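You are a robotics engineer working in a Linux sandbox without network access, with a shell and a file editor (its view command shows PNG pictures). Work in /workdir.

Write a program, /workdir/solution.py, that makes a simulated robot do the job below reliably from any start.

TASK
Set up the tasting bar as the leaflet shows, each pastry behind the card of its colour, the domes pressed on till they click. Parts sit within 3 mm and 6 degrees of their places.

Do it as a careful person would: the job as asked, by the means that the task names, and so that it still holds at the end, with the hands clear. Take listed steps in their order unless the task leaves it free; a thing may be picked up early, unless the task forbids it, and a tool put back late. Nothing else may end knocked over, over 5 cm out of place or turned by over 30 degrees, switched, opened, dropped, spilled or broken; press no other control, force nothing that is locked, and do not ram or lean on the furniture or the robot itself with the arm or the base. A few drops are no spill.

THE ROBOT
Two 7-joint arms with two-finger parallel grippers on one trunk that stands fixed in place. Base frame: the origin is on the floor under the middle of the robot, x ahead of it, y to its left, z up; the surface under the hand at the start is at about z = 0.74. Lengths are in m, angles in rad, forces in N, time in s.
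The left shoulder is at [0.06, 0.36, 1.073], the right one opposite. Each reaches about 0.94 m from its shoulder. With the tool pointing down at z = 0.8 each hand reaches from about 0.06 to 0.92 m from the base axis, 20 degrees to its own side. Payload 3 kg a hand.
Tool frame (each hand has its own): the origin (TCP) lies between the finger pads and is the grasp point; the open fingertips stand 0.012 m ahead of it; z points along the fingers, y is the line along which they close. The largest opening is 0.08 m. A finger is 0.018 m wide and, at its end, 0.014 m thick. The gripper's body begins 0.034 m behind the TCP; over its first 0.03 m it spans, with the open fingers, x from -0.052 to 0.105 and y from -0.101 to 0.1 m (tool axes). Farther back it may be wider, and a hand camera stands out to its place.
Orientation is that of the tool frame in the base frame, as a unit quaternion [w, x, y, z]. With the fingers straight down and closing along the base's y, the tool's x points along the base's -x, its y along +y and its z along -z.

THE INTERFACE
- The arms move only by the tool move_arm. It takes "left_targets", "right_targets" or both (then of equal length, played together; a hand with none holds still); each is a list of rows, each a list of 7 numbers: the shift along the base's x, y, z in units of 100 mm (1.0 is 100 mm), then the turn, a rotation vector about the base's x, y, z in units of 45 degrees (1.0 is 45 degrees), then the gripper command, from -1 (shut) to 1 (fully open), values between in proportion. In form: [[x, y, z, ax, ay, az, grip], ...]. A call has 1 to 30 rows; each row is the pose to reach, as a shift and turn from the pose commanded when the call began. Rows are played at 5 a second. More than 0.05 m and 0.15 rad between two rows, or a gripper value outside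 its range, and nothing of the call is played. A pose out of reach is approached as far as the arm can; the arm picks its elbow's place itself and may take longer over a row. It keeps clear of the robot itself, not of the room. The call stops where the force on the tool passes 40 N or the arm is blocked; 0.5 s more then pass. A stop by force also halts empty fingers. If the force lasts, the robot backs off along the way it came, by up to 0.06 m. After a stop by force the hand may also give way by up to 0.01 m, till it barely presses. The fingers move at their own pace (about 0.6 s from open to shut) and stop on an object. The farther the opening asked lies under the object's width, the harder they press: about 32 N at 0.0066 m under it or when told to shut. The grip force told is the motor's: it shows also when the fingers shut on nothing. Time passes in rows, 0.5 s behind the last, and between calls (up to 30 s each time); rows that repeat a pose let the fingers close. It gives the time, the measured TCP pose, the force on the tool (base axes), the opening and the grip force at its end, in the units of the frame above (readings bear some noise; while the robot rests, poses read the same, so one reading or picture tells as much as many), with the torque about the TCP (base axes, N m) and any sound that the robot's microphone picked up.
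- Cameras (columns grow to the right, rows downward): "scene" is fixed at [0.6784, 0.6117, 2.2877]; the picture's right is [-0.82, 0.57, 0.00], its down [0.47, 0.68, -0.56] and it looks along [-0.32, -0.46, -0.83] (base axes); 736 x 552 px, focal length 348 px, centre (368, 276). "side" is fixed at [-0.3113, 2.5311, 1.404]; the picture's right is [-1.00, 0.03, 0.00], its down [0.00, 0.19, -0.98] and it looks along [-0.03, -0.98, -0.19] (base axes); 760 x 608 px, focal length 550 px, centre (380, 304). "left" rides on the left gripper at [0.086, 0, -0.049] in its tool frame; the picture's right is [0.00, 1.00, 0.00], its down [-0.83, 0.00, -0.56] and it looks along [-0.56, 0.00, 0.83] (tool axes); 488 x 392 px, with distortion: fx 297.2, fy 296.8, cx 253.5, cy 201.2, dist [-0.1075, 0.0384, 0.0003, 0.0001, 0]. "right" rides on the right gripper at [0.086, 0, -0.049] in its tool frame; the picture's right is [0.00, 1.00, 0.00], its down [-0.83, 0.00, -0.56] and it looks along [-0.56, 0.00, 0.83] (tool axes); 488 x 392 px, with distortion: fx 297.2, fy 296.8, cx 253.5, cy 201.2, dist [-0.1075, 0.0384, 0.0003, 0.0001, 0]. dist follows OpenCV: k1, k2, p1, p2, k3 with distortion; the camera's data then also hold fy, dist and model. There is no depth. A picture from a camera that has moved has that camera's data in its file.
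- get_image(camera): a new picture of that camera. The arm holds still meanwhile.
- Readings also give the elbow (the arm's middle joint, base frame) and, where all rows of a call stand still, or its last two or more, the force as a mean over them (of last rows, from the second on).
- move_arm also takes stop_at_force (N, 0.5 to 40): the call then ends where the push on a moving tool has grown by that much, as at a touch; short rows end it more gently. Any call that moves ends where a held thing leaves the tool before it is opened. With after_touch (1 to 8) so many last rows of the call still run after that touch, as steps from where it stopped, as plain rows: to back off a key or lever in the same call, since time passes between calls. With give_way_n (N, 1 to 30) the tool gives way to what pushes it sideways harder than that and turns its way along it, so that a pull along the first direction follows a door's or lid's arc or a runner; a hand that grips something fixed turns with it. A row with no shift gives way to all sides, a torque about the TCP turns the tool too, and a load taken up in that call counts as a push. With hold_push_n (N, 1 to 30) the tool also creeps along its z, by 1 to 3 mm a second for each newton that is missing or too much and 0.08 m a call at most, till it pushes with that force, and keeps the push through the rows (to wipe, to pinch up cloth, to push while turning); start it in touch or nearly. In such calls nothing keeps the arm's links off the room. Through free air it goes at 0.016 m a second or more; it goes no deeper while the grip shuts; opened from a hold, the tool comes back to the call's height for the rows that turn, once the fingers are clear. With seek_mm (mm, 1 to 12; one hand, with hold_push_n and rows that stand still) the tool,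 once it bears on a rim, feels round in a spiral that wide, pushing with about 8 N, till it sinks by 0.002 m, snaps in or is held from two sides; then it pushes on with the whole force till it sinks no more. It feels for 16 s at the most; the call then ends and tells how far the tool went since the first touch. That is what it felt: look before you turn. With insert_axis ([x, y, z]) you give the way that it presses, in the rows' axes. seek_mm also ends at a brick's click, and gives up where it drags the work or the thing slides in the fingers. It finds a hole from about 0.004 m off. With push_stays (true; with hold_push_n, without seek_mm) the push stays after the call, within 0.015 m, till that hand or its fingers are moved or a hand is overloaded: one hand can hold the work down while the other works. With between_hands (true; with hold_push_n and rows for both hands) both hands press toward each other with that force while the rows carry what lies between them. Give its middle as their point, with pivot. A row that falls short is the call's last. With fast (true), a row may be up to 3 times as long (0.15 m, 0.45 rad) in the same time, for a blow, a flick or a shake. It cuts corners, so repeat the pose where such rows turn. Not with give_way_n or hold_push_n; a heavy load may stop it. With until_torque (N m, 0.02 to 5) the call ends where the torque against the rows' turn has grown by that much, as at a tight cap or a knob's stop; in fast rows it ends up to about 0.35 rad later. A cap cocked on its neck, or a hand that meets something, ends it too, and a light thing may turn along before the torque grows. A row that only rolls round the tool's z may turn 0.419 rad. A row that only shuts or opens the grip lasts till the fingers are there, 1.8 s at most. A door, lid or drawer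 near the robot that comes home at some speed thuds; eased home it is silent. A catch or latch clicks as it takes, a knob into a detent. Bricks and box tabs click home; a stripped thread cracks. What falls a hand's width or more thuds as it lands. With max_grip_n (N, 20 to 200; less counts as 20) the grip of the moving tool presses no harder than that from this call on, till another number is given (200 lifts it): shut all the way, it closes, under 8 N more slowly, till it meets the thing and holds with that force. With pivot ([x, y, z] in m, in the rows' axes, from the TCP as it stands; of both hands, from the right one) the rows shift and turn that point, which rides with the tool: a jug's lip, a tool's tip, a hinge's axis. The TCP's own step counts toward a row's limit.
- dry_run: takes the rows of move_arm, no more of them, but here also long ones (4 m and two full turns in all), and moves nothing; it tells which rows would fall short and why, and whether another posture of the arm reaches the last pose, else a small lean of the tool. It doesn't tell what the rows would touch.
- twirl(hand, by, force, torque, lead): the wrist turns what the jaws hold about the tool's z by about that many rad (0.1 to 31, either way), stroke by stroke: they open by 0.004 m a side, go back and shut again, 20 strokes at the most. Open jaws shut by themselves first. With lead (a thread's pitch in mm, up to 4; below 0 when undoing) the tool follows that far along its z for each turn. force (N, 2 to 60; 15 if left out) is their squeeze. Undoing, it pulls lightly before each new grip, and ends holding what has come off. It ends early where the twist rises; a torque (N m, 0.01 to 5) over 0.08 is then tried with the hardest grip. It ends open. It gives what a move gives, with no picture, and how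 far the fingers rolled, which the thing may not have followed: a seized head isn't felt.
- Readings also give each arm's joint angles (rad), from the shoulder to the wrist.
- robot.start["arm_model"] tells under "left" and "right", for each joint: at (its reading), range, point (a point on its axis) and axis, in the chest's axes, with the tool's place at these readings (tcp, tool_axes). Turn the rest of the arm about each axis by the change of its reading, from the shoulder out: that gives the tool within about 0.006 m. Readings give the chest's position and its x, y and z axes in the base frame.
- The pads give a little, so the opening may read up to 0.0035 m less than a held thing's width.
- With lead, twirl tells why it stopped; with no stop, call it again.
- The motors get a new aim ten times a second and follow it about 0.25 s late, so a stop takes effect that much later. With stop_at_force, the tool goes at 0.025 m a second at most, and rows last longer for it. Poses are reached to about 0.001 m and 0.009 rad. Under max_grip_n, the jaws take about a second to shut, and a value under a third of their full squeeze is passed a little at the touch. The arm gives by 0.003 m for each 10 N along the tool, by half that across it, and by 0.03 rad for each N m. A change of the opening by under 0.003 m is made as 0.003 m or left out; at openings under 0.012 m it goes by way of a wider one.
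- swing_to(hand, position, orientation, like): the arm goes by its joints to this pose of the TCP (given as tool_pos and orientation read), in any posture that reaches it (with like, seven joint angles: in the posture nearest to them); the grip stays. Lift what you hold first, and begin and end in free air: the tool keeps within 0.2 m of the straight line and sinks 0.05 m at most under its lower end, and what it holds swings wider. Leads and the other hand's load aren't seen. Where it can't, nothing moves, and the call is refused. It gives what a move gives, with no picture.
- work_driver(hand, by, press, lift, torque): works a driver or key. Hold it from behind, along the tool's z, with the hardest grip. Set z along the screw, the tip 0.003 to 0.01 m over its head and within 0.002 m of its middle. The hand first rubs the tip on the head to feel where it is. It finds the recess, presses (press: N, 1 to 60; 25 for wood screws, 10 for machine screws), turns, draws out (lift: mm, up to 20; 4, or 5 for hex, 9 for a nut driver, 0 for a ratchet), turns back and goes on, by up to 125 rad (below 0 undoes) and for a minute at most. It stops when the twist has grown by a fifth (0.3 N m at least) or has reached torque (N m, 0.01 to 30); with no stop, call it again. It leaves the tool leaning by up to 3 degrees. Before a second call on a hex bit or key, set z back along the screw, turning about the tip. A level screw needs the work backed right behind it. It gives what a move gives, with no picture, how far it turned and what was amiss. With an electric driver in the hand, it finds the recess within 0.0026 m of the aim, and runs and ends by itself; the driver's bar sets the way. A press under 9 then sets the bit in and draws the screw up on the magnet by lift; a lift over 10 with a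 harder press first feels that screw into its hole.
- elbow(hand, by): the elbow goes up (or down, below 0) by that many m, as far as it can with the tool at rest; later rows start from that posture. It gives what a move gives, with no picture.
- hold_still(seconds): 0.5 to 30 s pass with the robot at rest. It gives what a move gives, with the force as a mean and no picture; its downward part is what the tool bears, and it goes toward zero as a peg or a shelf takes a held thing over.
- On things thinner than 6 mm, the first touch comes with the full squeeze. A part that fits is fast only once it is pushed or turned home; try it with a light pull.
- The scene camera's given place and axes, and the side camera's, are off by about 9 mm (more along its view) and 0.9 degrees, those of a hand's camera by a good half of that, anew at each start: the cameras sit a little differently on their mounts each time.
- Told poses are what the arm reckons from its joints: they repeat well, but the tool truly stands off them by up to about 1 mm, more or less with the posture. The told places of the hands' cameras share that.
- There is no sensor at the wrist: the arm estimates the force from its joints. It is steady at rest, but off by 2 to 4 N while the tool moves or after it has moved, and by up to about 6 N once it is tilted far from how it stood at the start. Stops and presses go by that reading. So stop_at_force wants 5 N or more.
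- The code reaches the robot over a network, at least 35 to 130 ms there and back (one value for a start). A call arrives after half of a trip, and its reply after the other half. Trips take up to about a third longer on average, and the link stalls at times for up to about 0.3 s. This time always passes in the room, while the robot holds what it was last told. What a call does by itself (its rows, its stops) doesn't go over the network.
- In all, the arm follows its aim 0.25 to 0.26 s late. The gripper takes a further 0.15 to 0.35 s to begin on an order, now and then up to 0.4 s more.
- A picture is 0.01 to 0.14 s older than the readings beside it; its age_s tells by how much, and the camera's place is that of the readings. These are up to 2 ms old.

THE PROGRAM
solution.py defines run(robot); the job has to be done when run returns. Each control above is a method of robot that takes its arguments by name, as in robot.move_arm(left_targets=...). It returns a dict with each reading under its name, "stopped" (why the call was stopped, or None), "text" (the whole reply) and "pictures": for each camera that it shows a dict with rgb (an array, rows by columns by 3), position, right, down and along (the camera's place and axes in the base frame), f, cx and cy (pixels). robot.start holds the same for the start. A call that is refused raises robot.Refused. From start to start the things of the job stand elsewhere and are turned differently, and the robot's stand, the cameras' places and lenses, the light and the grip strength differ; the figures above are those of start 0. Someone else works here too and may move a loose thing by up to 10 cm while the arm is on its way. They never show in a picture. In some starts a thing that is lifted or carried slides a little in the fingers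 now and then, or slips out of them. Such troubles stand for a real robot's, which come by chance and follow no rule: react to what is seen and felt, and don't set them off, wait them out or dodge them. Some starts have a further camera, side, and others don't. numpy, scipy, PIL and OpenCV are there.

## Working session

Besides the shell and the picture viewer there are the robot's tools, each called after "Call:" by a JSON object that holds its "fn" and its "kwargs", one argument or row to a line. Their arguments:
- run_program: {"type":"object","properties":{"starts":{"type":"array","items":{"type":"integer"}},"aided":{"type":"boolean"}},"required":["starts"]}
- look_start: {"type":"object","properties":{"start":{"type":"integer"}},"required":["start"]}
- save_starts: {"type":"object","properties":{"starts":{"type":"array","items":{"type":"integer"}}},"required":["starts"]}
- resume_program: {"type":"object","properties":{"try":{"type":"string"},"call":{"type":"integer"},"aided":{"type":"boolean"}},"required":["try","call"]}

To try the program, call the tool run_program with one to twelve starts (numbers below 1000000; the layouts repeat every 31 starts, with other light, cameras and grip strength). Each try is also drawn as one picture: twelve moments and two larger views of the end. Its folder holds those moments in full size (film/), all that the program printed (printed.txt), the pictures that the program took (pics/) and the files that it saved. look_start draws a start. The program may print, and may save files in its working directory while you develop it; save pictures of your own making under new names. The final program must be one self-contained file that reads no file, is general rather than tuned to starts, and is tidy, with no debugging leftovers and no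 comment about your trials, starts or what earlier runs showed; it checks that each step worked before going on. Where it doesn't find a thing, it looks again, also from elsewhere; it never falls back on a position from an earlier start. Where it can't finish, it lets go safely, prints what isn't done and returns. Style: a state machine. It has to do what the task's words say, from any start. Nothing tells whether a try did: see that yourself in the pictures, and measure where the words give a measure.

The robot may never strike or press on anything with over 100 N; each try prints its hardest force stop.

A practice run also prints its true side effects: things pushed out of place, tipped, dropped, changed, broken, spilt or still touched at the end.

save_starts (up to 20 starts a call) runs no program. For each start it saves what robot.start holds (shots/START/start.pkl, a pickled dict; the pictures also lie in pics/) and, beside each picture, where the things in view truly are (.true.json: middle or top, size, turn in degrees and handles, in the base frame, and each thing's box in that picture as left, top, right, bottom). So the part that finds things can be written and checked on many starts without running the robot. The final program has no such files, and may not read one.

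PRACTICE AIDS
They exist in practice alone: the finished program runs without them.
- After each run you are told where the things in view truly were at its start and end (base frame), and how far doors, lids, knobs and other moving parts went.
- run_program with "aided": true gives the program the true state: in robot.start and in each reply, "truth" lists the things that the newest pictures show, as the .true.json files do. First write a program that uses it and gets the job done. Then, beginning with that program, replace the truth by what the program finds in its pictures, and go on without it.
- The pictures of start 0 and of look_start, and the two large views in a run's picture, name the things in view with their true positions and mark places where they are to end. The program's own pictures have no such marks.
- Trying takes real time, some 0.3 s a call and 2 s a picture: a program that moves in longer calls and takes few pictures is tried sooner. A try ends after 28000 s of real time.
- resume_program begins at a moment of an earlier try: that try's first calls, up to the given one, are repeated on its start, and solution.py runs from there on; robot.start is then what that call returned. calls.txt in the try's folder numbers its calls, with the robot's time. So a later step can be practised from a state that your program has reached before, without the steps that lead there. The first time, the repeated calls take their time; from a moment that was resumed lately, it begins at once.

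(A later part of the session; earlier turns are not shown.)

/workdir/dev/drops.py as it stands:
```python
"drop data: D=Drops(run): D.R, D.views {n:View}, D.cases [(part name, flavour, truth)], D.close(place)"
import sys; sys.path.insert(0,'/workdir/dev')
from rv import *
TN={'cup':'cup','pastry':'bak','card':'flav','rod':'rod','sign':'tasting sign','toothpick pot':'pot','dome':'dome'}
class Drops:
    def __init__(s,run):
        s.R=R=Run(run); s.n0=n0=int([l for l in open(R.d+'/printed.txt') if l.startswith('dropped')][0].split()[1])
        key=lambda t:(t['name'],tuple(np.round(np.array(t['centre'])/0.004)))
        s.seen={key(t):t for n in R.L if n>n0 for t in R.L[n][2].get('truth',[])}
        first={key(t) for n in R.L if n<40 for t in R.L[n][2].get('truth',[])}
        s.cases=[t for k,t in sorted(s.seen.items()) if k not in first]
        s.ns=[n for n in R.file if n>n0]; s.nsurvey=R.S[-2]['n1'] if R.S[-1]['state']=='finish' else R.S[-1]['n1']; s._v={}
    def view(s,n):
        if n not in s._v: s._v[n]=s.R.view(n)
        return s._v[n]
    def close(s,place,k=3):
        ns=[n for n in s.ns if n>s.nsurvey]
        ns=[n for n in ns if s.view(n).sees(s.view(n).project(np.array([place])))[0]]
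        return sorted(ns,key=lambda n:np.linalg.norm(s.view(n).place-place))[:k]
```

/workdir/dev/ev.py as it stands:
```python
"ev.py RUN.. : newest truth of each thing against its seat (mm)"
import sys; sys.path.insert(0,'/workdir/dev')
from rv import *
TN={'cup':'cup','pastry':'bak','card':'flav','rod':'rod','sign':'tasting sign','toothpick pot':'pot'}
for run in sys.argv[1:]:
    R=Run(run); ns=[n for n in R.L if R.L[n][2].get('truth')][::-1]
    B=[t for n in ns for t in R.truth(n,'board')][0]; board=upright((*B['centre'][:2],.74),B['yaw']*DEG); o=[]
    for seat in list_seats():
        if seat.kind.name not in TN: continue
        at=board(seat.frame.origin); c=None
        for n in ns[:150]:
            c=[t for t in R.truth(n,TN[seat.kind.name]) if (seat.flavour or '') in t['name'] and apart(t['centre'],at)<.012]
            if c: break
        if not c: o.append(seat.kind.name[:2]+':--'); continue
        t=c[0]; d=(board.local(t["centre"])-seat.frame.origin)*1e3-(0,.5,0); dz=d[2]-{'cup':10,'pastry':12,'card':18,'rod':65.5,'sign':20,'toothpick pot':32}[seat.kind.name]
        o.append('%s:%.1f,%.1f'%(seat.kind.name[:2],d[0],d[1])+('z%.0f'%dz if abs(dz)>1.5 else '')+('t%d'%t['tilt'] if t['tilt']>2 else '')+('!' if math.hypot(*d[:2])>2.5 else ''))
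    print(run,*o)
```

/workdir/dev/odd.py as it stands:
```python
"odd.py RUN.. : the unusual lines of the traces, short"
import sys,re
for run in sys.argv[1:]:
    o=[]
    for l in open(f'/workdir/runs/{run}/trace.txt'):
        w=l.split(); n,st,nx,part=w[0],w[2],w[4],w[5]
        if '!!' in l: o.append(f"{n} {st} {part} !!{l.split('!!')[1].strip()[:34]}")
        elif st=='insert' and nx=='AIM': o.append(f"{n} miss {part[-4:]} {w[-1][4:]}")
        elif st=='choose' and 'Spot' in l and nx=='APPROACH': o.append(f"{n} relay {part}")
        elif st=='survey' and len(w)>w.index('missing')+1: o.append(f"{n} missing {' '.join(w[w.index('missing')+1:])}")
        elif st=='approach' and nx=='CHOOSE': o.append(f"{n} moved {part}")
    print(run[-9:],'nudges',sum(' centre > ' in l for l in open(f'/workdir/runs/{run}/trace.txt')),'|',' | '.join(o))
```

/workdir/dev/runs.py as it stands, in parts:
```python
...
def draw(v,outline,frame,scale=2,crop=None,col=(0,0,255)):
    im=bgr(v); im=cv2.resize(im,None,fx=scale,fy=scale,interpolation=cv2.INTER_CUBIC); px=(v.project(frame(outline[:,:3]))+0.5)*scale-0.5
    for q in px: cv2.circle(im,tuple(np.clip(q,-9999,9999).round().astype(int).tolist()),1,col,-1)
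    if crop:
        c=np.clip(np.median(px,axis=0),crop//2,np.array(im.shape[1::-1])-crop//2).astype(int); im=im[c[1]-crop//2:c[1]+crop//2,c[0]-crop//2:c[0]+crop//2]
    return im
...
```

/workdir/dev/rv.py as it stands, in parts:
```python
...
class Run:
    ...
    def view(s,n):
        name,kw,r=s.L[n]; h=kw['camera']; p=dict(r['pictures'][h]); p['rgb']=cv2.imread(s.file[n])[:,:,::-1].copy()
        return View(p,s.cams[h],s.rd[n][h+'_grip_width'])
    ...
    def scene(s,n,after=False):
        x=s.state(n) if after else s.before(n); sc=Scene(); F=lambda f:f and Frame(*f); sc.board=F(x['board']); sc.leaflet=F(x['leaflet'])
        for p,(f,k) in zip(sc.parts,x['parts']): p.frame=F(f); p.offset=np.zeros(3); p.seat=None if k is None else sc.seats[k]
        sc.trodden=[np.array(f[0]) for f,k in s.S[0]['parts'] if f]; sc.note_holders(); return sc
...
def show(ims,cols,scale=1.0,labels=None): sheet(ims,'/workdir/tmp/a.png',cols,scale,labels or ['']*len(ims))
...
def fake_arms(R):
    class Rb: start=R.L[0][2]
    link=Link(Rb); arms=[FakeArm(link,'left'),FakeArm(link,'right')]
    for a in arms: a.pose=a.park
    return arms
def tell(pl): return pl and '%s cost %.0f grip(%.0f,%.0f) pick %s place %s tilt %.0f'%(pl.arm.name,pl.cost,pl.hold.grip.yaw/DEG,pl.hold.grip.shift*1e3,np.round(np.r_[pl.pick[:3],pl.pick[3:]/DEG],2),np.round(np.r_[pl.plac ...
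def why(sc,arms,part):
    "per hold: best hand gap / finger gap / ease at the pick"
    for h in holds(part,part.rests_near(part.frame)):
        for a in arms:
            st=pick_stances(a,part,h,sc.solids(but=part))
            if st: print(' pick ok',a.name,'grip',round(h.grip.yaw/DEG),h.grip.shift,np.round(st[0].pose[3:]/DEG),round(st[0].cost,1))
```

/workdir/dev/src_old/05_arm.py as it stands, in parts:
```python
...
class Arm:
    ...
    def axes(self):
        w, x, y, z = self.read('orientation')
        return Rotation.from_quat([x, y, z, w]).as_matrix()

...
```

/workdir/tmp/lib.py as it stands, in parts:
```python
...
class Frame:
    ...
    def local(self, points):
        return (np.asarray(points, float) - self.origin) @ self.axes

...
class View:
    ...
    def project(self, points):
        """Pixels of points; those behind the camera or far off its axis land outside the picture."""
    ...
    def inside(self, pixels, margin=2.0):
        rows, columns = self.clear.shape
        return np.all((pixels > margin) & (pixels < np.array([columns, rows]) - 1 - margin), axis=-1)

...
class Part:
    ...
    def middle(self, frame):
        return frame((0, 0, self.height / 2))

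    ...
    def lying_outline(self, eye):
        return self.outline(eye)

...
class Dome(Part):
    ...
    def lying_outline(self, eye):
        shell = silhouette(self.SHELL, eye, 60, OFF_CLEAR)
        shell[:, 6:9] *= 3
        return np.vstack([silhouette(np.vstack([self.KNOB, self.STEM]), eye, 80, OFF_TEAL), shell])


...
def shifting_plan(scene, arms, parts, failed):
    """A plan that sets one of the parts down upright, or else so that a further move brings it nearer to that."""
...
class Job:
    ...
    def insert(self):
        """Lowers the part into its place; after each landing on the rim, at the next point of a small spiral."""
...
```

Call:
{"fn": "run_program", "kwargs": {
  "starts": [100,101,103,104,105,106,112,114,117,120,122,123],
  "aided": true
}}

```text
start 100: the program ran to its end; ended at 916 s after 667 calls; force stops 0; side effects: none; picture: runs/049_start100/film.png
truly, at the start (base frame, m): tasting board middle [0.633, 0.052, 0.755], turned -89.0 degrees; sample cup middle [0.357, 0.306, 0.75], turned 157.0 degrees; green bakpia pastry middle [0.836, 0.26, 0.756], turned 63.0 degrees; green flavour card middle [0.771, -0.127, 0.768], turned -87.0 degrees; sample cup middle [0.584, 0.373, 0.75], turned 119.0 degrees; yellow bakpia pastry middle [0.891, 0.367, 0.756], turned 63.0 degrees; yellow flavour card middle [0.779, -0.287, 0.768], turned -87.0 degrees; sample cup middle [0.45, 0.043, 0.75], turned 164.0 degrees; purple bakpia pastry middle [0.809, 0.207, 0.756], turned 63.0 degrees; purple flavour card middle [0.767, -0.047, 0.768], turned -87.0 degrees; sample cup middle [0.404, 0.216, 0.75], turned 26.0 degrees; brown bakpia pastry middle [0.863, 0.314, 0.756], turned 63.0 degrees; brown flavour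 card middle [0.775, -0.207, 0.768], turned -87.0 degrees; sign rod middle [0.748, 0.11, 0.813], turned 95.0 degrees; sign rod middle [0.754, 0.04, 0.813], turned 95.0 degrees; tasting sign middle [0.515, 0.016, 0.762], turned -91.0 degrees
truly, at the end (base frame, m): tasting board middle [0.633, 0.052, 0.755], turned -89.0 degrees; sample cup middle [0.635, -0.036, 0.772], turned 148.0 degrees; green bakpia pastry middle [0.63, 0.196, 0.779], turned 66.0 degrees; green flavour card middle [0.578, 0.196, 0.776], turned -89.0 degrees; sample cup middle [0.631, 0.197, 0.772], turned 120.0 degrees; yellow bakpia pastry middle [0.632, 0.119, 0.779], turned 65.0 degrees; yellow flavour card middle [0.58, 0.119, 0.776], turned -89.0 degrees; sample cup middle [0.633, 0.042, 0.772], turned 166.0 degrees; purple bakpia pastry middle [0.633, 0.041, 0.779], turned 61.0 degrees; purple flavour card middle [0.581, 0.04, 0.776], turned -89.0 degrees; sample cup middle [0.632, 0.119, 0.772], turned 28.0 degrees; brown bakpia pastry middle [0.636, -0.036, 0.779], turned 63.0 degrees; brown flavour card middle [0.583, -0.038, 0.776], turned -89.0 degrees; sign rod middle [0.686, 0.154, 0.82], turned 97.0 degrees; sign rod middle [0.69, -0.046, 0.819], turned 95.0 degrees; tasting sign middle [0.688, 0.054, 0.893], turned -89.0 degrees

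start 101: the program ran to its end; ended at 1133 s after 793 calls; force stops 0; side effects: none; picture: runs/049_start101/film.png
truly, at the start (base frame, m): tasting board middle [0.647, -0.11, 0.755], turned -90.0 degrees; sample cup middle [0.537, 0.234, 0.75], turned 65.0 degrees; green bakpia pastry middle [0.775, 0.11, 0.756], turned 90.0 degrees; green flavour card middle [0.783, -0.314, 0.768], turned -89.0 degrees; sample cup middle [0.865, 0.294, 0.75], turned -150.0 degrees; yellow bakpia pastry middle [0.775, 0.23, 0.756], turned 90.0 degrees; yellow flavour card middle [0.786, -0.474, 0.768], turned -89.0 degrees; sample cup middle [0.668, 0.223, 0.75], turned -11.0 degrees; purple bakpia pastry middle [0.775, 0.05, 0.756], turned 90.0 degrees; purple flavour card middle [0.782, -0.234, 0.768], turned -89.0 degrees; sample cup middle [0.58, 0.138, 0.75], turned -84.0 degrees; brown bakpia pastry middle [0.775, 0.17, 0.756], turned 90.0 degrees; brown flavour card middle [0.785, -0.394, 0.768], turned -89.0 degrees; sign rod middle [0.771, -0.058, 0.813], turned 101.0 degrees; sign rod middle [0.784, -0.126, 0.813], turned 101.0 degrees; tasting sign middle [0.395, -0.257, 0.762], turned -77.0 degrees
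truly, at the end (base frame, m): tasting board middle [0.647, -0.11, 0.755], turned -90.0 degrees; sample cup middle [0.648, -0.043, 0.772], turned 64.0 degrees; green bakpia pastry middle [0.649, 0.035, 0.779], turned 91.0 degrees; green flavour card middle [0.596, 0.035, 0.776], turned -90.0 degrees; sample cup middle [0.648, -0.198, 0.772], turned -160.0 degrees; yellow bakpia pastry middle [0.648, -0.044, 0.779], turned 93.0 degrees; yellow flavour card middle [0.595, -0.043, 0.776], turned -90.0 degrees; sample cup middle [0.648, -0.122, 0.772], turned -11.0 degrees; purple bakpia pastry middle [0.648, -0.123, 0.779], turned 92.0 degrees; purple flavour card middle [0.595, -0.121, 0.776], turned -90.0 degrees; sample cup middle [0.648, 0.036, 0.772], turned -85.0 degrees; brown bakpia pastry middle [0.649, -0.199, 0.779], turned 93.0 degrees; brown flavour card middle [0.596, -0.199, 0.776], turned -90.0 degrees; sign rod middle [0.702, -0.01, 0.82], turned 100.0 degrees; sign rod middle [0.702, -0.21, 0.82], turned 101.0 degrees; tasting sign middle [0.702, -0.11, 0.893], turned -90.0 degrees
brown pastry: slipped out
dome: not where it was

start 103: the program ran to its end; ended at 972 s after 689 calls; force stops 0; side effects: none; picture: runs/049_start103/film.png
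truly, at the start (base frame, m): tasting board middle [0.574, -0.008, 0.755], turned -97.0 degrees; sample cup middle [0.811, 0.459, 0.75], turned 5.0 degrees; green bakpia pastry middle [0.749, 0.207, 0.756], turned 91.0 degrees; green flavour card middle [0.721, -0.158, 0.768], turned -89.0 degrees; sample cup middle [0.874, 0.235, 0.75], turned 154.0 degrees; yellow bakpia pastry middle [0.746, 0.327, 0.756], turned 91.0 degrees; yellow flavour card middle [0.723, -0.318, 0.768], turned -89.0 degrees; sample cup middle [0.482, 0.357, 0.75], turned -43.0 degrees; purple bakpia pastry middle [0.75, 0.147, 0.756], turned 91.0 degrees; purple flavour card middle [0.721, -0.078, 0.768], turned -89.0 degrees; sample cup middle [0.63, 0.419, 0.75], turned -102.0 degrees; brown bakpia pastry middle [0.748, 0.267, 0.756], turned 91.0 degrees; brown flavour card middle [0.722, -0.238, 0.768], turned -89.0 degrees; sign rod middle [0.78, 0.055, 0.813], turned 90.0 degrees; sign rod middle [0.78, -0.015, 0.813], turned 90.0 degrees; tasting sign middle [0.363, 0.01, 0.762], turned -109.0 degrees
truly, at the end (base frame, m): tasting board middle [0.574, -0.008, 0.755], turned -97.0 degrees; sample cup middle [0.573, -0.018, 0.772], turned 8.0 degrees; green bakpia pastry middle [0.591, 0.136, 0.779], turned 95.0 degrees; green flavour card middle [0.54, 0.142, 0.776], turned -97.0 degrees; sample cup middle [0.564, -0.096, 0.772], turned 157.0 degrees; yellow bakpia pastry middle [0.583, 0.059, 0.779], turned 95.0 degrees; yellow flavour card middle [0.53, 0.064, 0.776], turned -97.0 degrees; sample cup middle [0.582, 0.059, 0.772], turned -39.0 degrees; purple bakpia pastry middle [0.574, -0.018, 0.779], turned 97.0 degrees; purple flavour card middle [0.522, -0.013, 0.776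], turned -97.0 degrees; sample cup middle [0.591, 0.136, 0.772], turned -99.0 degrees; brown bakpia pastry middle [0.565, -0.097, 0.779], turned 94.0 degrees; brown flavour card middle [0.513, -0.091, 0.776], turned -97.0 degrees; sign rod middle [0.617, -0.113, 0.819], turned 93.0 degrees; sign rod middle [0.64, 0.085, 0.819], turned 92.0 degrees; tasting sign middle [0.628, -0.013, 0.893], turned -97.0 degrees
dome: not where it was

start 104: the program ran to its end; ended at 1097 s after 805 calls; force stops 0; side effects: none; picture: runs/049_start104/film.png
truly, at the start (base frame, m): tasting board middle [0.615, -0.011, 0.755], turned -93.0 degrees; sample cup middle [0.471, 0.047, 0.75], turned -81.0 degrees; green bakpia pastry middle [0.823, 0.156, 0.756], turned 88.0 degrees; green flavour card middle [0.78, -0.24, 0.768], turned -90.0 degrees; sample cup middle [0.608, 0.359, 0.75], turned 68.0 degrees; yellow bakpia pastry middle [0.827, 0.276, 0.756], turned 88.0 degrees; yellow flavour card middle [0.78, -0.4, 0.768], turned -90.0 degrees; sample cup middle [0.495, 0.306, 0.75], turned 127.0 degrees; purple bakpia pastry middle [0.821, 0.096, 0.756], turned 88.0 degrees; purple flavour card middle [0.78, -0.16, 0.768], turned -90.0 degrees; sample cup middle [0.756, 0.361, 0.75], turned -86.0 degrees; brown bakpia pastry middle [0.825, 0.216, 0.756], turned 88.0 degrees; brown flavour card middle [0.78, -0.32, 0.768], turned -90.0 degrees; sign rod middle [0.79, -0.004, 0.813], turned 89.0 degrees; sign rod middle [0.789, -0.074, 0.813], turned 89.0 degrees; tasting sign middle [0.349, -0.143, 0.762], turned -70.0 degrees
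truly, at the end (base frame, m): tasting board middle [0.615, -0.011, 0.755], turned -93.0 degrees; sample cup middle [0.618, 0.057, 0.772], turned -93.0 degrees; green bakpia pastry middle [0.623, 0.135, 0.779], turned 84.0 degrees; green flavour card middle [0.571, 0.136, 0.776], turned -93.0 degrees; sample cup middle [0.623, 0.135, 0.772], turned 65.0 degrees; yellow bakpia pastry middle [0.619, 0.057, 0.779], turned 84.0 degrees; yellow flavour card middle [0.566, 0.059, 0.776], turned -93.0 degrees; sample cup middle [0.612, -0.1, 0.772], turned 124.0 degrees; purple bakpia pastry middle [0.614, -0.021, 0.779], turned 83.0 degrees; purple flavour card middle [0.563, -0.019, 0.776], turned -93.0 degrees; sample cup middle [0.615, -0.021, 0.772], turned -87.0 degrees; brown bakpia pastry middle [0.612, -0.099, 0.779], turned 89.0 degrees; brown flavour card middle [0.559, -0.097, 0.776], turned -93.0 degrees; sign rod middle [0.675, 0.086, 0.82], turned 88.0 degrees; sign rod middle [0.666, -0.114, 0.82], turned 88.0 degrees; tasting sign middle [0.671, -0.013, 0.893], turned -93.0 degrees
cup: not where it was
cup: slipped out

start 105: the program ran to its end; ended at 892 s after 649 calls; force stops 0; side effects: none; picture: runs/049_start105/film.png
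truly, at the start (base frame, m): tasting board middle [0.667, 0.075, 0.755], turned -94.0 degrees; sample cup middle [0.592, 0.366, 0.75], turned -141.0 degrees; green bakpia pastry middle [0.829, 0.347, 0.756], turned 83.0 degrees; green flavour card middle [0.846, -0.109, 0.768], turned -90.0 degrees; sample cup middle [0.42, 0.468, 0.75], turned -18.0 degrees; yellow bakpia pastry middle [0.844, 0.466, 0.756], turned 83.0 degrees; yellow flavour card middle [0.847, -0.269, 0.768], turned -90.0 degrees; sample cup middle [0.593, 0.467, 0.75], turned 57.0 degrees; purple bakpia pastry middle [0.822, 0.287, 0.756], turned 83.0 degrees; purple flavour card middle [0.846, -0.029, 0.768], turned -90.0 degrees; sample cup middle [0.693, 0.462, 0.75], turned -97.0 degrees; brown bakpia pastry middle [0.837, 0.406, 0.756], turned 83.0 degrees; brown flavour card middle [0.846, -0.189, 0.768], turned -90.0 degrees; sign rod middle [0.84, 0.18, 0.813], turned 74.0 degrees; sign rod middle [0.822, 0.113, 0.813], turned 74.0 degrees; tasting sign middle [0.555, 0.1, 0.762], turned -90.0 degrees
truly, at the end (base frame, m): tasting board middle [0.667, 0.075, 0.755], turned -94.0 degrees; sample cup middle [0.678, 0.22, 0.772], turned -145.0 degrees; green bakpia pastry middle [0.678, 0.221, 0.779], turned 77.0 degrees; green flavour card middle [0.625, 0.224, 0.776], turned -94.0 degrees; sample cup middle [0.662, -0.014, 0.772], turned -22.0 degrees; yellow bakpia pastry middle [0.673, 0.142, 0.779], turned 80.0 degrees; yellow flavour card middle [0.621, 0.145, 0.776], turned -94.0 degrees; sample cup middle [0.668, 0.065, 0.772], turned 54.0 degrees; purple bakpia pastry middle [0.668, 0.064, 0.779], turned 73.0 degrees; purple flavour card middle [0.614, 0.068, 0.776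], turned -94.0 degrees; sample cup middle [0.673, 0.142, 0.772], turned -102.0 degrees; brown bakpia pastry middle [0.662, -0.013, 0.779], turned 79.0 degrees; brown flavour card middle [0.611, -0.01, 0.776], turned -94.0 degrees; sign rod middle [0.715, -0.028, 0.819], turned 71.0 degrees; sign rod middle [0.729, 0.172, 0.819], turned 70.0 degrees; tasting sign middle [0.722, 0.072, 0.893], turned -94.0 degrees

start 106: the program ran to its end; ended at 876 s after 639 calls; force stops 0; side effects: none; picture: runs/049_start106/film.png
truly, at the start (base frame, m): tasting board middle [0.647, -0.165, 0.755], turned -89.0 degrees; sample cup middle [0.819, 0.275, 0.75], turned -35.0 degrees; green bakpia pastry middle [0.802, 0.058, 0.756], turned 92.0 degrees; green flavour card middle [0.783, -0.39, 0.768], turned -92.0 degrees; sample cup middle [0.689, 0.155, 0.75], turned -3.0 degrees; yellow bakpia pastry middle [0.797, 0.178, 0.756], turned 92.0 degrees; yellow flavour card middle [0.776, -0.55, 0.768], turned -92.0 degrees; sample cup middle [0.551, 0.119, 0.75], turned -28.0 degrees; purple bakpia pastry middle [0.805, -0.002, 0.756], turned 92.0 degrees; purple flavour card middle [0.786, -0.311, 0.768], turned -92.0 degrees; sample cup middle [0.523, 0.295, 0.75], turned -179.0 degrees; brown bakpia pastry middle [0.8, 0.118, 0.756], turned 92.0 degrees; brown flavour card middle [0.779, -0.47, 0.768], turned -92.0 degrees; sign rod middle [0.798, -0.1, 0.813], turned 88.0 degrees; sign rod middle [0.795, -0.17, 0.813], turned 88.0 degrees; tasting sign middle [0.36, -0.169, 0.762], turned 25.0 degrees
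truly, at the end (base frame, m): tasting board middle [0.647, -0.165, 0.755], turned -89.0 degrees; sample cup middle [0.648, -0.176, 0.772], turned -33.0 degrees; green bakpia pastry middle [0.646, -0.019, 0.779], turned 91.0 degrees; green flavour card middle [0.594, -0.02, 0.776], turned -89.0 degrees; sample cup middle [0.647, -0.097, 0.772], turned -3.0 degrees; yellow bakpia pastry middle [0.647, -0.097, 0.779], turned 91.0 degrees; yellow flavour card middle [0.594, -0.099, 0.776], turned -89.0 degrees; sample cup middle [0.646, -0.019, 0.772], turned -27.0 degrees; purple bakpia pastry middle [0.648, -0.175, 0.779], turned 96.0 degrees; purple flavour card middle [0.595, -0.176, 0.776], turned -89.0 degrees; sample cup middle [0.648, -0.253, 0.772], turned -158.0 degrees; brown bakpia pastry middle [0.648, -0.254, 0.779], turned 93.0 degrees; brown flavour card middle [0.597, -0.254, 0.776], turned -89.0 degrees; sign rod middle [0.701, -0.064, 0.82], turned 90.0 degrees; sign rod middle [0.703, -0.264, 0.82], turned 90.0 degrees; tasting sign middle [0.702, -0.165, 0.893], turned 91.0 degrees

start 112: the program ran to its end; ended at 1152 s after 801 calls; force stops 0; side effects: none; picture: runs/049_start112/film.png
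truly, at the start (base frame, m): tasting board middle [0.608, 0.188, 0.755], turned -91.0 degrees; sample cup middle [0.66, 0.447, 0.75], turned 97.0 degrees; green bakpia pastry middle [0.756, 0.357, 0.756], turned 85.0 degrees; green flavour card middle [0.78, -0.04, 0.768], turned -90.0 degrees; sample cup middle [0.894, 0.332, 0.75], turned 179.0 degrees; yellow bakpia pastry middle [0.766, 0.477, 0.756], turned 85.0 degrees; yellow flavour card middle [0.78, -0.2, 0.768], turned -90.0 degrees; sample cup middle [0.372, 0.548, 0.75], turned 140.0 degrees; purple bakpia pastry middle [0.751, 0.297, 0.756], turned 85.0 degrees; purple flavour card middle [0.78, 0.04, 0.768], turned -90.0 degrees; sample cup middle [0.379, 0.263, 0.75], turned -148.0 degrees; brown bakpia pastry middle [0.761, 0.417, 0.756], turned 85.0 degrees; brown flavour card middle [0.78, -0.12, 0.768], turned -90.0 degrees; sign rod middle [0.741, 0.197, 0.813], turned 105.0 degrees; sign rod middle [0.759, 0.13, 0.813], turned 105.0 degrees; tasting sign middle [0.504, 0.162, 0.762], turned -89.0 degrees
truly, at the end (base frame, m): tasting board middle [0.608, 0.188, 0.755], turned -91.0 degrees; sample cup middle [0.611, 0.333, 0.772], turned 96.0 degrees; green bakpia pastry middle [0.611, 0.334, 0.779], turned 85.0 degrees; green flavour card middle [0.56, 0.333, 0.776], turned -91.0 degrees; sample cup middle [0.606, 0.099, 0.772], turned -162.0 degrees; yellow bakpia pastry middle [0.61, 0.255, 0.779], turned 81.0 degrees; yellow flavour card middle [0.558, 0.256, 0.776], turned -91.0 degrees; sample cup middle [0.608, 0.177, 0.772], turned 139.0 degrees; purple bakpia pastry middle [0.607, 0.178, 0.779], turned 84.0 degrees; purple flavour card middle [0.556, 0.177, 0.776], turned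 -91.0 degrees; sample cup middle [0.61, 0.255, 0.772], turned -151.0 degrees; brown bakpia pastry middle [0.607, 0.1, 0.779], turned 83.0 degrees; brown flavour card middle [0.555, 0.1, 0.776], turned -91.0 degrees; sign rod middle [0.665, 0.286, 0.82], turned 102.0 degrees; sign rod middle [0.661, 0.086, 0.82], turned 103.0 degrees; tasting sign middle [0.663, 0.187, 0.893], turned -91.0 degrees
dome: the pastry has shifted
dome: has not clicked

start 114: the program ran to its end; ended at 868 s after 619 calls; force stops 0; side effects: none; picture: runs/049_start114/film.png
truly, at the start (base frame, m): tasting board middle [0.695, 0.012, 0.755], turned -91.0 degrees; sample cup middle [0.482, 0.107, 0.75], turned -39.0 degrees; green bakpia pastry middle [0.854, 0.276, 0.756], turned 91.0 degrees; green flavour card middle [0.83, -0.14, 0.768], turned -90.0 degrees; sample cup middle [0.648, 0.377, 0.75], turned -144.0 degrees; yellow bakpia pastry middle [0.852, 0.396, 0.756], turned 91.0 degrees; yellow flavour card middle [0.83, -0.3, 0.768], turned -90.0 degrees; sample cup middle [0.463, 0.277, 0.75], turned -171.0 degrees; purple bakpia pastry middle [0.855, 0.216, 0.756], turned 91.0 degrees; purple flavour card middle [0.83, -0.06, 0.768], turned -90.0 degrees; sample cup middle [0.644, 0.529, 0.75], turned -73.0 degrees; brown bakpia pastry middle [0.853, 0.336, 0.756], turned 91.0 degrees; brown flavour card middle [0.83, -0.22, 0.768], turned -90.0 degrees; sign rod middle [0.866, 0.124, 0.813], turned 83.0 degrees; sign rod middle [0.857, 0.054, 0.813], turned 83.0 degrees; tasting sign middle [0.562, 0.241, 0.762], turned -90.0 degrees
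truly, at the end (base frame, m): tasting board middle [0.695, 0.012, 0.755], turned -91.0 degrees; sample cup middle [0.697, 0.08, 0.772], turned -38.0 degrees; green bakpia pastry middle [0.699, 0.158, 0.779], turned 91.0 degrees; green flavour card middle [0.647, 0.158, 0.776], turned -91.0 degrees; sample cup middle [0.698, 0.158, 0.772], turned -145.0 degrees; yellow bakpia pastry middle [0.697, 0.08, 0.779], turned 87.0 degrees; yellow flavour card middle [0.644, 0.08, 0.776], turned -91.0 degrees; sample cup middle [0.695, 0.001, 0.772], turned -172.0 degrees; purple bakpia pastry middle [0.696, 0.001, 0.779], turned 88.0 degrees; purple flavour card middle [0.642, 0.002, 0.776], turned -91.0 degrees; sample cup middle [0.694, -0.077, 0.772], turned -73.0 degrees; brown bakpia pastry middle [0.694, -0.077, 0.779], turned 90.0 degrees; brown flavour card middle [0.642, -0.076, 0.776], turned -91.0 degrees; sign rod middle [0.752, 0.111, 0.819], turned 82.0 degrees; sign rod middle [0.748, -0.089, 0.819], turned 81.0 degrees; tasting sign middle [0.749, 0.011, 0.892], turned -91.0 degrees

start 117: the program ran to its end; ended at 873 s after 633 calls; force stops 0; side effects: none; picture: runs/049_start117/film.png
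truly, at the start (base frame, m): tasting board middle [0.609, 0.014, 0.755], turned -91.0 degrees; sample cup middle [0.42, -0.026, 0.75], turned 36.0 degrees; green bakpia pastry middle [0.8, 0.247, 0.756], turned 75.0 degrees; green flavour card middle [0.738, -0.183, 0.768], turned -94.0 degrees; sample cup middle [0.51, 0.311, 0.75], turned 146.0 degrees; yellow bakpia pastry middle [0.83, 0.363, 0.756], turned 75.0 degrees; yellow flavour card middle [0.727, -0.343, 0.768], turned -94.0 degrees; sample cup middle [0.613, 0.281, 0.75], turned 170.0 degrees; purple bakpia pastry middle [0.784, 0.189, 0.756], turned 75.0 degrees; purple flavour card middle [0.743, -0.103, 0.768], turned -94.0 degrees; sample cup middle [0.563, 0.487, 0.75], turned -150.0 degrees; brown bakpia pastry middle [0.815, 0.305, 0.756], turned 75.0 degrees; brown flavour card middle [0.733, -0.263, 0.768], turned -94.0 degrees; sign rod middle [0.804, -0.002, 0.813], turned 93.0 degrees; sign rod middle [0.807, -0.072, 0.813], turned 93.0 degrees; tasting sign middle [0.5, 0.017, 0.762], turned -90.0 degrees
truly, at the end (base frame, m): tasting board middle [0.609, 0.014, 0.755], turned -91.0 degrees; sample cup middle [0.61, 0.003, 0.772], turned 35.0 degrees; green bakpia pastry middle [0.614, 0.159, 0.779], turned 73.0 degrees; green flavour card middle [0.561, 0.16, 0.776], turned -91.0 degrees; sample cup middle [0.611, 0.081, 0.772], turned 144.0 degrees; yellow bakpia pastry middle [0.611, 0.081, 0.779], turned 75.0 degrees; yellow flavour card middle [0.558, 0.081, 0.776], turned -91.0 degrees; sample cup middle [0.613, 0.159, 0.772], turned 168.0 degrees; purple bakpia pastry middle [0.61, 0.004, 0.779], turned 72.0 degrees; purple flavour card middle [0.556, 0.004, 0.776],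 turned -91.0 degrees; sample cup middle [0.608, -0.074, 0.772], turned -151.0 degrees; brown bakpia pastry middle [0.607, -0.075, 0.779], turned 77.0 degrees; brown flavour card middle [0.556, -0.075, 0.776], turned -91.0 degrees; sign rod middle [0.666, 0.113, 0.819], turned 92.0 degrees; sign rod middle [0.662, -0.087, 0.819], turned 93.0 degrees; tasting sign middle [0.664, 0.012, 0.893], turned -91.0 degrees

start 120: the program ran to its end; ended at 1040 s after 719 calls; force stops 0; side effects: none; picture: runs/049_start120/film.png
truly, at the start (base frame, m): tasting board middle [0.62, 0.15, 0.755], turned -90.0 degrees; sample cup middle [0.453, 0.226, 0.75], turned 73.0 degrees; green bakpia pastry middle [0.842, 0.358, 0.756], turned 84.0 degrees; green flavour card middle [0.779, -0.062, 0.768], turned -95.0 degrees; sample cup middle [0.461, 0.377, 0.75], turned 118.0 degrees; yellow bakpia pastry middle [0.854, 0.477, 0.756], turned 84.0 degrees; yellow flavour card middle [0.764, -0.221, 0.768], turned -95.0 degrees; sample cup middle [0.699, 0.474, 0.75], turned -129.0 degrees; purple bakpia pastry middle [0.836, 0.298, 0.756], turned 84.0 degrees; purple flavour card middle [0.787, 0.018, 0.768], turned -95.0 degrees; sample cup middle [0.627, 0.667, 0.75], turned -14.0 degrees; brown bakpia pastry middle [0.848, 0.417, 0.756], turned 84.0 degrees; brown flavour card middle [0.772, -0.142, 0.768], turned -95.0 degrees; sign rod middle [0.743, 0.204, 0.813], turned 98.0 degrees; sign rod middle [0.752, 0.134, 0.813], turned 98.0 degrees; tasting sign middle [0.443, -0.154, 0.762], turned 164.0 degrees
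truly, at the end (base frame, m): tasting board middle [0.62, 0.15, 0.755], turned -90.0 degrees; sample cup middle [0.621, 0.14, 0.772], turned 74.0 degrees; green bakpia pastry middle [0.622, 0.296, 0.779], turned 78.0 degrees; green flavour card middle [0.569, 0.295, 0.776], turned -90.0 degrees; sample cup middle [0.62, 0.218, 0.772], turned 120.0 degrees; yellow bakpia pastry middle [0.62, 0.218, 0.779], turned 77.0 degrees; yellow flavour card middle [0.569, 0.217, 0.776], turned -90.0 degrees; sample cup middle [0.621, 0.295, 0.772], turned -136.0 degrees; purple bakpia pastry middle [0.621, 0.14, 0.779], turned 84.0 degrees; purple flavour card middle [0.568, 0.139, 0.776], turned -90.0 degrees; sample cup middle [0.621, 0.061, 0.772], turned -15.0 degrees; brown bakpia pastry middle [0.622, 0.061, 0.779], turned 84.0 degrees; brown flavour card middle [0.569, 0.061, 0.776], turned -90.0 degrees; sign rod middle [0.675, 0.25, 0.819], turned 98.0 degrees; sign rod middle [0.675, 0.05, 0.819], turned 99.0 degrees; tasting sign middle [0.675, 0.15, 0.892], turned 90.0 degrees
purple card: slipped out

start 122: the program ran to its end; ended at 1511 s after 1054 calls; force stops 0; side effects: none; picture: runs/049_start122/film.png
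truly, at the start (base frame, m): tasting board middle [0.632, -0.144, 0.755], turned -87.0 degrees; sample cup middle [0.396, 0.193, 0.75], turned 73.0 degrees; green bakpia pastry middle [0.818, 0.1, 0.756], turned 82.0 degrees; green flavour card middle [0.776, -0.295, 0.768], turned -92.0 degrees; sample cup middle [0.712, 0.381, 0.75], turned -164.0 degrees; yellow bakpia pastry middle [0.836, 0.219, 0.756], turned 82.0 degrees; yellow flavour card middle [0.77, -0.454, 0.768], turned -92.0 degrees; sample cup middle [0.672, 0.166, 0.75], turned -97.0 degrees; purple bakpia pastry middle [0.81, 0.041, 0.756], turned 82.0 degrees; purple flavour card middle [0.779, -0.215, 0.768], turned -92.0 degrees; sample cup middle [0.672, 0.289, 0.75], turned -123.0 degrees; brown bakpia pastry middle [0.827, 0.159, 0.756], turned 82.0 degrees; brown flavour card middle [0.773, -0.375, 0.768], turned -92.0 degrees; sign rod middle [0.78, -0.045, 0.813], turned 90.0 degrees; sign rod middle [0.78, -0.115, 0.813], turned 90.0 degrees; tasting sign middle [0.456, 0.018, 0.762], turned -64.0 degrees
truly, at the end (base frame, m): tasting board middle [0.632, -0.144, 0.755], turned -87.0 degrees; sample cup middle [0.637, -0.232, 0.772], turned 76.0 degrees; green bakpia pastry middle [0.624, -0.001, 0.779], turned 84.0 degrees; green flavour card middle [0.572, -0.001, 0.776], turned -87.0 degrees; sample cup middle [0.633, -0.154, 0.772], turned -161.0 degrees; yellow bakpia pastry middle [0.63, -0.076, 0.779], turned 83.0 degrees; yellow flavour card middle [0.575, -0.079, 0.776], turned -87.0 degrees; sample cup middle [0.629, -0.077, 0.772], turned -96.0 degrees; purple bakpia pastry middle [0.634, -0.154, 0.779], turned 85.0 degrees; purple flavour card middle [0.58, -0.158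, 0.776], turned -87.0 degrees; sample cup middle [0.624, 0.001, 0.772], turned -121.0 degrees; brown bakpia pastry middle [0.638, -0.233, 0.779], turned 84.0 degrees; brown flavour card middle [0.586, -0.235, 0.776], turned -87.0 degrees; sign rod middle [0.681, -0.04, 0.819], turned 95.0 degrees; sign rod middle [0.692, -0.24, 0.819], turned 95.0 degrees; tasting sign middle [0.686, -0.14, 0.892], turned -87.0 degrees
cup: not where it was
dome: has not clicked
yellow card: not between the fingers
yellow card: not between the fingers
sign: slipped out
sign: the board is not where it was

start 123: the program ran to its end; ended at 1140 s after 803 calls; force stops 0; side effects: none; picture: runs/049_start123/film.png
truly, at the start (base frame, m): tasting board middle [0.621, -0.071, 0.755], turned -84.0 degrees; sample cup middle [0.481, 0.103, 0.75], turned -84.0 degrees; green bakpia pastry middle [0.808, 0.156, 0.756], turned 82.0 degrees; green flavour card middle [0.783, -0.243, 0.768], turned -94.0 degrees; sample cup middle [0.548, 0.278, 0.75], turned 143.0 degrees; yellow bakpia pastry middle [0.824, 0.275, 0.756], turned 82.0 degrees; yellow flavour card middle [0.772, -0.403, 0.768], turned -94.0 degrees; sample cup middle [0.537, 0.425, 0.75], turned -131.0 degrees; purple bakpia pastry middle [0.799, 0.096, 0.756], turned 82.0 degrees; purple flavour card middle [0.788, -0.163, 0.768], turned -94.0 degrees; sample cup middle [0.69, 0.312, 0.75], turned -101.0 degrees; brown bakpia pastry middle [0.816, 0.215, 0.756], turned 82.0 degrees; brown flavour card middle [0.777, -0.323, 0.768], turned -94.0 degrees; sign rod middle [0.779, 0.005, 0.813], turned 94.0 degrees; sign rod middle [0.784, -0.065, 0.813], turned 94.0 degrees; tasting sign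 middle [0.387, 0.034, 0.762], turned 78.0 degrees
truly, at the end (base frame, m): tasting board middle [0.621, -0.071, 0.755], turned -84.0 degrees; sample cup middle [0.605, 0.074, 0.772], turned -88.0 degrees; green bakpia pastry middle [0.605, 0.073, 0.779], turned 77.0 degrees; green flavour card middle [0.554, 0.068, 0.776], turned -84.0 degrees; sample cup middle [0.614, -0.004, 0.772], turned 137.0 degrees; yellow bakpia pastry middle [0.614, -0.005, 0.779], turned 75.0 degrees; yellow flavour card middle [0.562, -0.01, 0.776], turned -84.0 degrees; sample cup middle [0.63, -0.16, 0.772], turned -136.0 degrees; purple bakpia pastry middle [0.621, -0.081, 0.779], turned 79.0 degrees; purple flavour card middle [0.569, -0.087, 0.776], turned -83.0 degrees; sample cup middle [0.622, -0.081, 0.772], turned -104.0 degrees; brown bakpia pastry middle [0.629, -0.162, 0.779], turned 77.0 degrees; brown flavour card middle [0.58, -0.165, 0.776], turned -84.0 degrees; sign rod middle [0.664, 0.035, 0.819], turned 90.0 degrees; sign rod middle [0.628, -0.343, 0.748], turned 153.0 degrees; tasting sign middle [0.387, 0.034, 0.762], turned 78.0 degrees
dome: slipped out
rod: slipped out
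Not done: rod
Not done: sign
```

```bash
cd /workdir; R=$(cd runs; ls -d 049_*); python3 dev/ev.py $R | awk '{o=$1; for(i=2;i<=NF;i++) if($i ~ /!|z|--|t[6-9]/) o=o" "$i; print o}'; python3 dev/odd.py $R | cut -c1-330; awk '$1>=640' runs/049_start123/trace.txt | cut -c1-150
```

```text
049_start100 si:-1.0,0.0z3
049_start101 si:0.0,-0.0z3
049_start103 si:-1.6,-0.8z3
049_start104 si:-0.9,1.0z3
049_start105 si:-0.8,0.1z3
049_start106 si:1.0,-0.0z3
049_start112 si:0.0,0.0z3
049_start114 to:-- si:0.1,-1.0z2
049_start117 to:-- si:1.0,0.0z3
049_start120 to:-- si:0.0,0.0z2
049_start122 si:-1.2,-0.9z2
049_start123 pa:2.3,-1.6! ro:-- si:--
_start100 nudges 3 | 459 miss card 31.2 | 470 relay rod
_start101 nudges 3 | 227 grasp brown_pastry !!slipped out | 370 approach dome !!not where it was | 592 relay rod
_start103 nudges 3 | 270 approach dome !!not where it was
_start104 nudges 5 | 48 approach cup !!not where it was | 121 carry cup !!slipped out | 246 miss cup 24.5 | 616 relay rod
_start105 nudges 4 | 
_start106 nudges 3 | 430 miss card 31.5 | 435 miss card 31.9
_start112 nudges 1 | 249 aim dome !!the pastry has shifted | 335 miss dome 22.9 | 440 miss dome 24.0 | 448 press dome !!has not clicked | 548 miss card 30.0 | 610 relay rod
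_start114 nudges 2 | 
_start117 nudges 2 | 92 miss cup 23.7 | 98 miss cup 24.5 | 103 miss cup 25.7 | 108 miss cup 24.7 | 160 miss cup 24.6
_start120 nudges 3 | 385 miss dome 24.2 | 390 miss dome 24.7 | 395 miss dome 24.8 | 401 miss dome 23.3 | 408 miss dome 27.5 | 512 aim purple_card !!slipped out
_start122 nudges 0 | 49 approach cup !!not where it was | 414 press dome !!has not clicked | 520 grasp yellow_card !!not between the fingers | 578 moved yellow_card | 585 grasp yellow_card !!not between the fingers | 685 miss card 30.2 | 696 relay rod | 832 grasp sign !!slipped out | 909 aim sign !!the board is not where it was 
_start123 nudges 3 | 114 miss cup 26.8 | 119 miss cup 27.3 | 124 miss cup 28.7 | 130 miss cup 28.8 | 159 miss cup 26.7 | 164 miss cup 26.7 | 169 miss cup 27.2 | 174 miss cup 26.2 | 426 carry dome !!slipped out | 586 relay rod | 672 carry rod !!slipped out
642 908 grasp > CARRY toothpick_pot r M(0.3,-0.2 0.75 60) H(0.0,0.0 p0.0 y0.0 0.85 35)
649 912 carry > AIM toothpick_pot r
651 915 aim > INSERT toothpick_pot r H(0.0,0.0 p0.0 y0.0 0.80 33) B(0.3,-0.5 1.00 43) H(0.0,0.0 p0.0 y0.0 0.78 32) B(-0.0,-0.1 0.67 16)
655 921 insert > RELEASE toothpick_pot r left20.7
658 924 release > CHECK toothpick_pot r
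660 924 check > CHOOSE toothpick_pot r B(-0.1,-1.1 0.86 25) M(-0.6,0.9 0.65 33)
661 924 choose > APPROACH rod r cost 3 yaw 160>156 pitch 0 Seat
661 928 approach > GRASP rod r M(0.4,0.7 0.93 111)
665 937 grasp > CARRY rod r M(0.6,-0.4 0.98 104) H(0.0,0.0 p0.0 y0.0 0.92 56)
672 940 carry > SURVEY rod r H(0.0,0.0 p0.0 y0.0 0.00 0) !!slipped out
676 1008 survey > CHOOSE rod r Rto(0.3,0.6 0.79 127) Rdo(0.7,-0.4 0.95 148) Rdo(0.5,-0.3 1.00 156) Rdo(0.6,0.1 0.99 154) Rdo(-0.1,-0.7 0.97 152) Rca(2
732 1008 choose > APPROACH rod r cost 3 yaw 60>56 pitch -10 Seat
732 1042 approach > GRASP rod r M(-0.5,-1.1 0.95 114)
736 1051 grasp > CARRY rod r M(-0.8,-1.7 0.92 104) H(0.0,0.0 p0.0 y0.0 0.93 55)
743 1053 carry > AIM rod r
745 1056 aim > INSERT rod r H(0.0,0.0 p0.0 y0.0 0.95 56) B(-0.1,0.2 0.94 59) H(0.0,0.0 p0.0 y0.0 0.92 54) B(-0.5,0.3 0.93 40)
749 1062 insert > RELEASE rod r left19.4
752 1065 release > CHECK rod r
754 1065 check > CHOOSE rod r B(-0.2,-0.1 1.00 49) M(0.1,-0.9 0.90 108)
755 1065 choose > SURVEY rod r cost 3 yaw 60>56 pitch -10 Seat
755 1126 survey > CHOOSE rod r Rto(0.1,0.6 0.74 104) Rdo(0.7,-0.0 0.96 150) Rdo(0.6,-0.1 1.00 156) Rdo(0.6,-0.0 0.88 136) Rdo(-0.1,-0.7 0.85 132) Rro(
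800 1126 choose > CHOOSE rod r cost 3 yaw 60>56 pitch -10 Seat
800 1126 choose > FINISH rod r cost 3 yaw 60>56 pitch -10 Seat
800 1140 finish > DONE rod r
```

```bash
cd /workdir; cat > tmp/q.py <<'E'
import sys,time; sys.path.insert(0,'/workdir/dev')
from drops import *
R=Run('049_start123')
sc=R.scene(790,True); sc.holders=R.scene(R.S[0]['n1'],True).holders
rods=[p for p in sc.parts if isinstance(p,Rod)]
for p in rods: print(p.seat, p.frame and (np.round(p.middle(p.frame),3),np.round(p.frame.axes[:,2],2)))
p=[p for p in rods if not p.seat][0]; p.is_askew=True
arms=fake_arms(R); why(sc,arms,p)
t=time.time(); print(tell(shifting_plan(sc,arms,[p],[])),time.time()-t)
views=[R.view(n) for n in sorted(R.file) if 676<n<=732]
near=sorted((v for v in views if v.inside(v.project(p.frame.origin[None])).any()),key=lambda v:np.linalg.norm(v.place-p.frame.origin))[:3]
show([draw(v,p.lying_outline(p.frame.local(v.place)),p.frame,1) for v in near],3,1.0)
E
python3 tmp/q.py | cut -c1-200 | (head -12; echo ...; tail -3); sed -n 48,60p dev/rv.py | cut -c1-250
```

```text
rod (array([0.664, 0.035, 0.82 ]), array([0., 0., 1.]))
None (array([ 0.628, -0.344,  0.748]), array([0.46, 0.89, 0.  ]))
 pick ok right grip 0 -0.035 [63.  0.  0.] 5.5
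 pick ok right grip 0 -0.035 [63. 10. -0.] 6.6
 pick ok right grip 0 -0.035 [ 63. -10.   0.] 3.8
 pick ok right grip 0 -0.035 [ 63. -20.   0.] 3.7
 pick ok right grip 0 -0.046 [63.  0.  0.] 7.1
 pick ok right grip 0 -0.035 [63.  0.  0.] 5.5
 pick ok right grip 0 -0.046 [ 63. -10.   0.] 5.1
 pick ok right grip 0 -0.035 [63. 10. -0.] 6.6
 pick ok right grip 0 -0.035 [ 63. -10.   0.] 3.8
 pick ok right grip 0 -0.046 [ 63. -20.   0.] 4.0
...
    for h in holds(part,part.rests_near(part.frame)):
        for a in arms:
            st=pick_stances(a,part,h,sc.solids(but=part))
            if st: print(' pick ok',a.name,'grip',round(h.grip.yaw/DEG),h.grip.shift,np.round(st[0].pose[3:]/DEG),round(st[0].cost,1))
```

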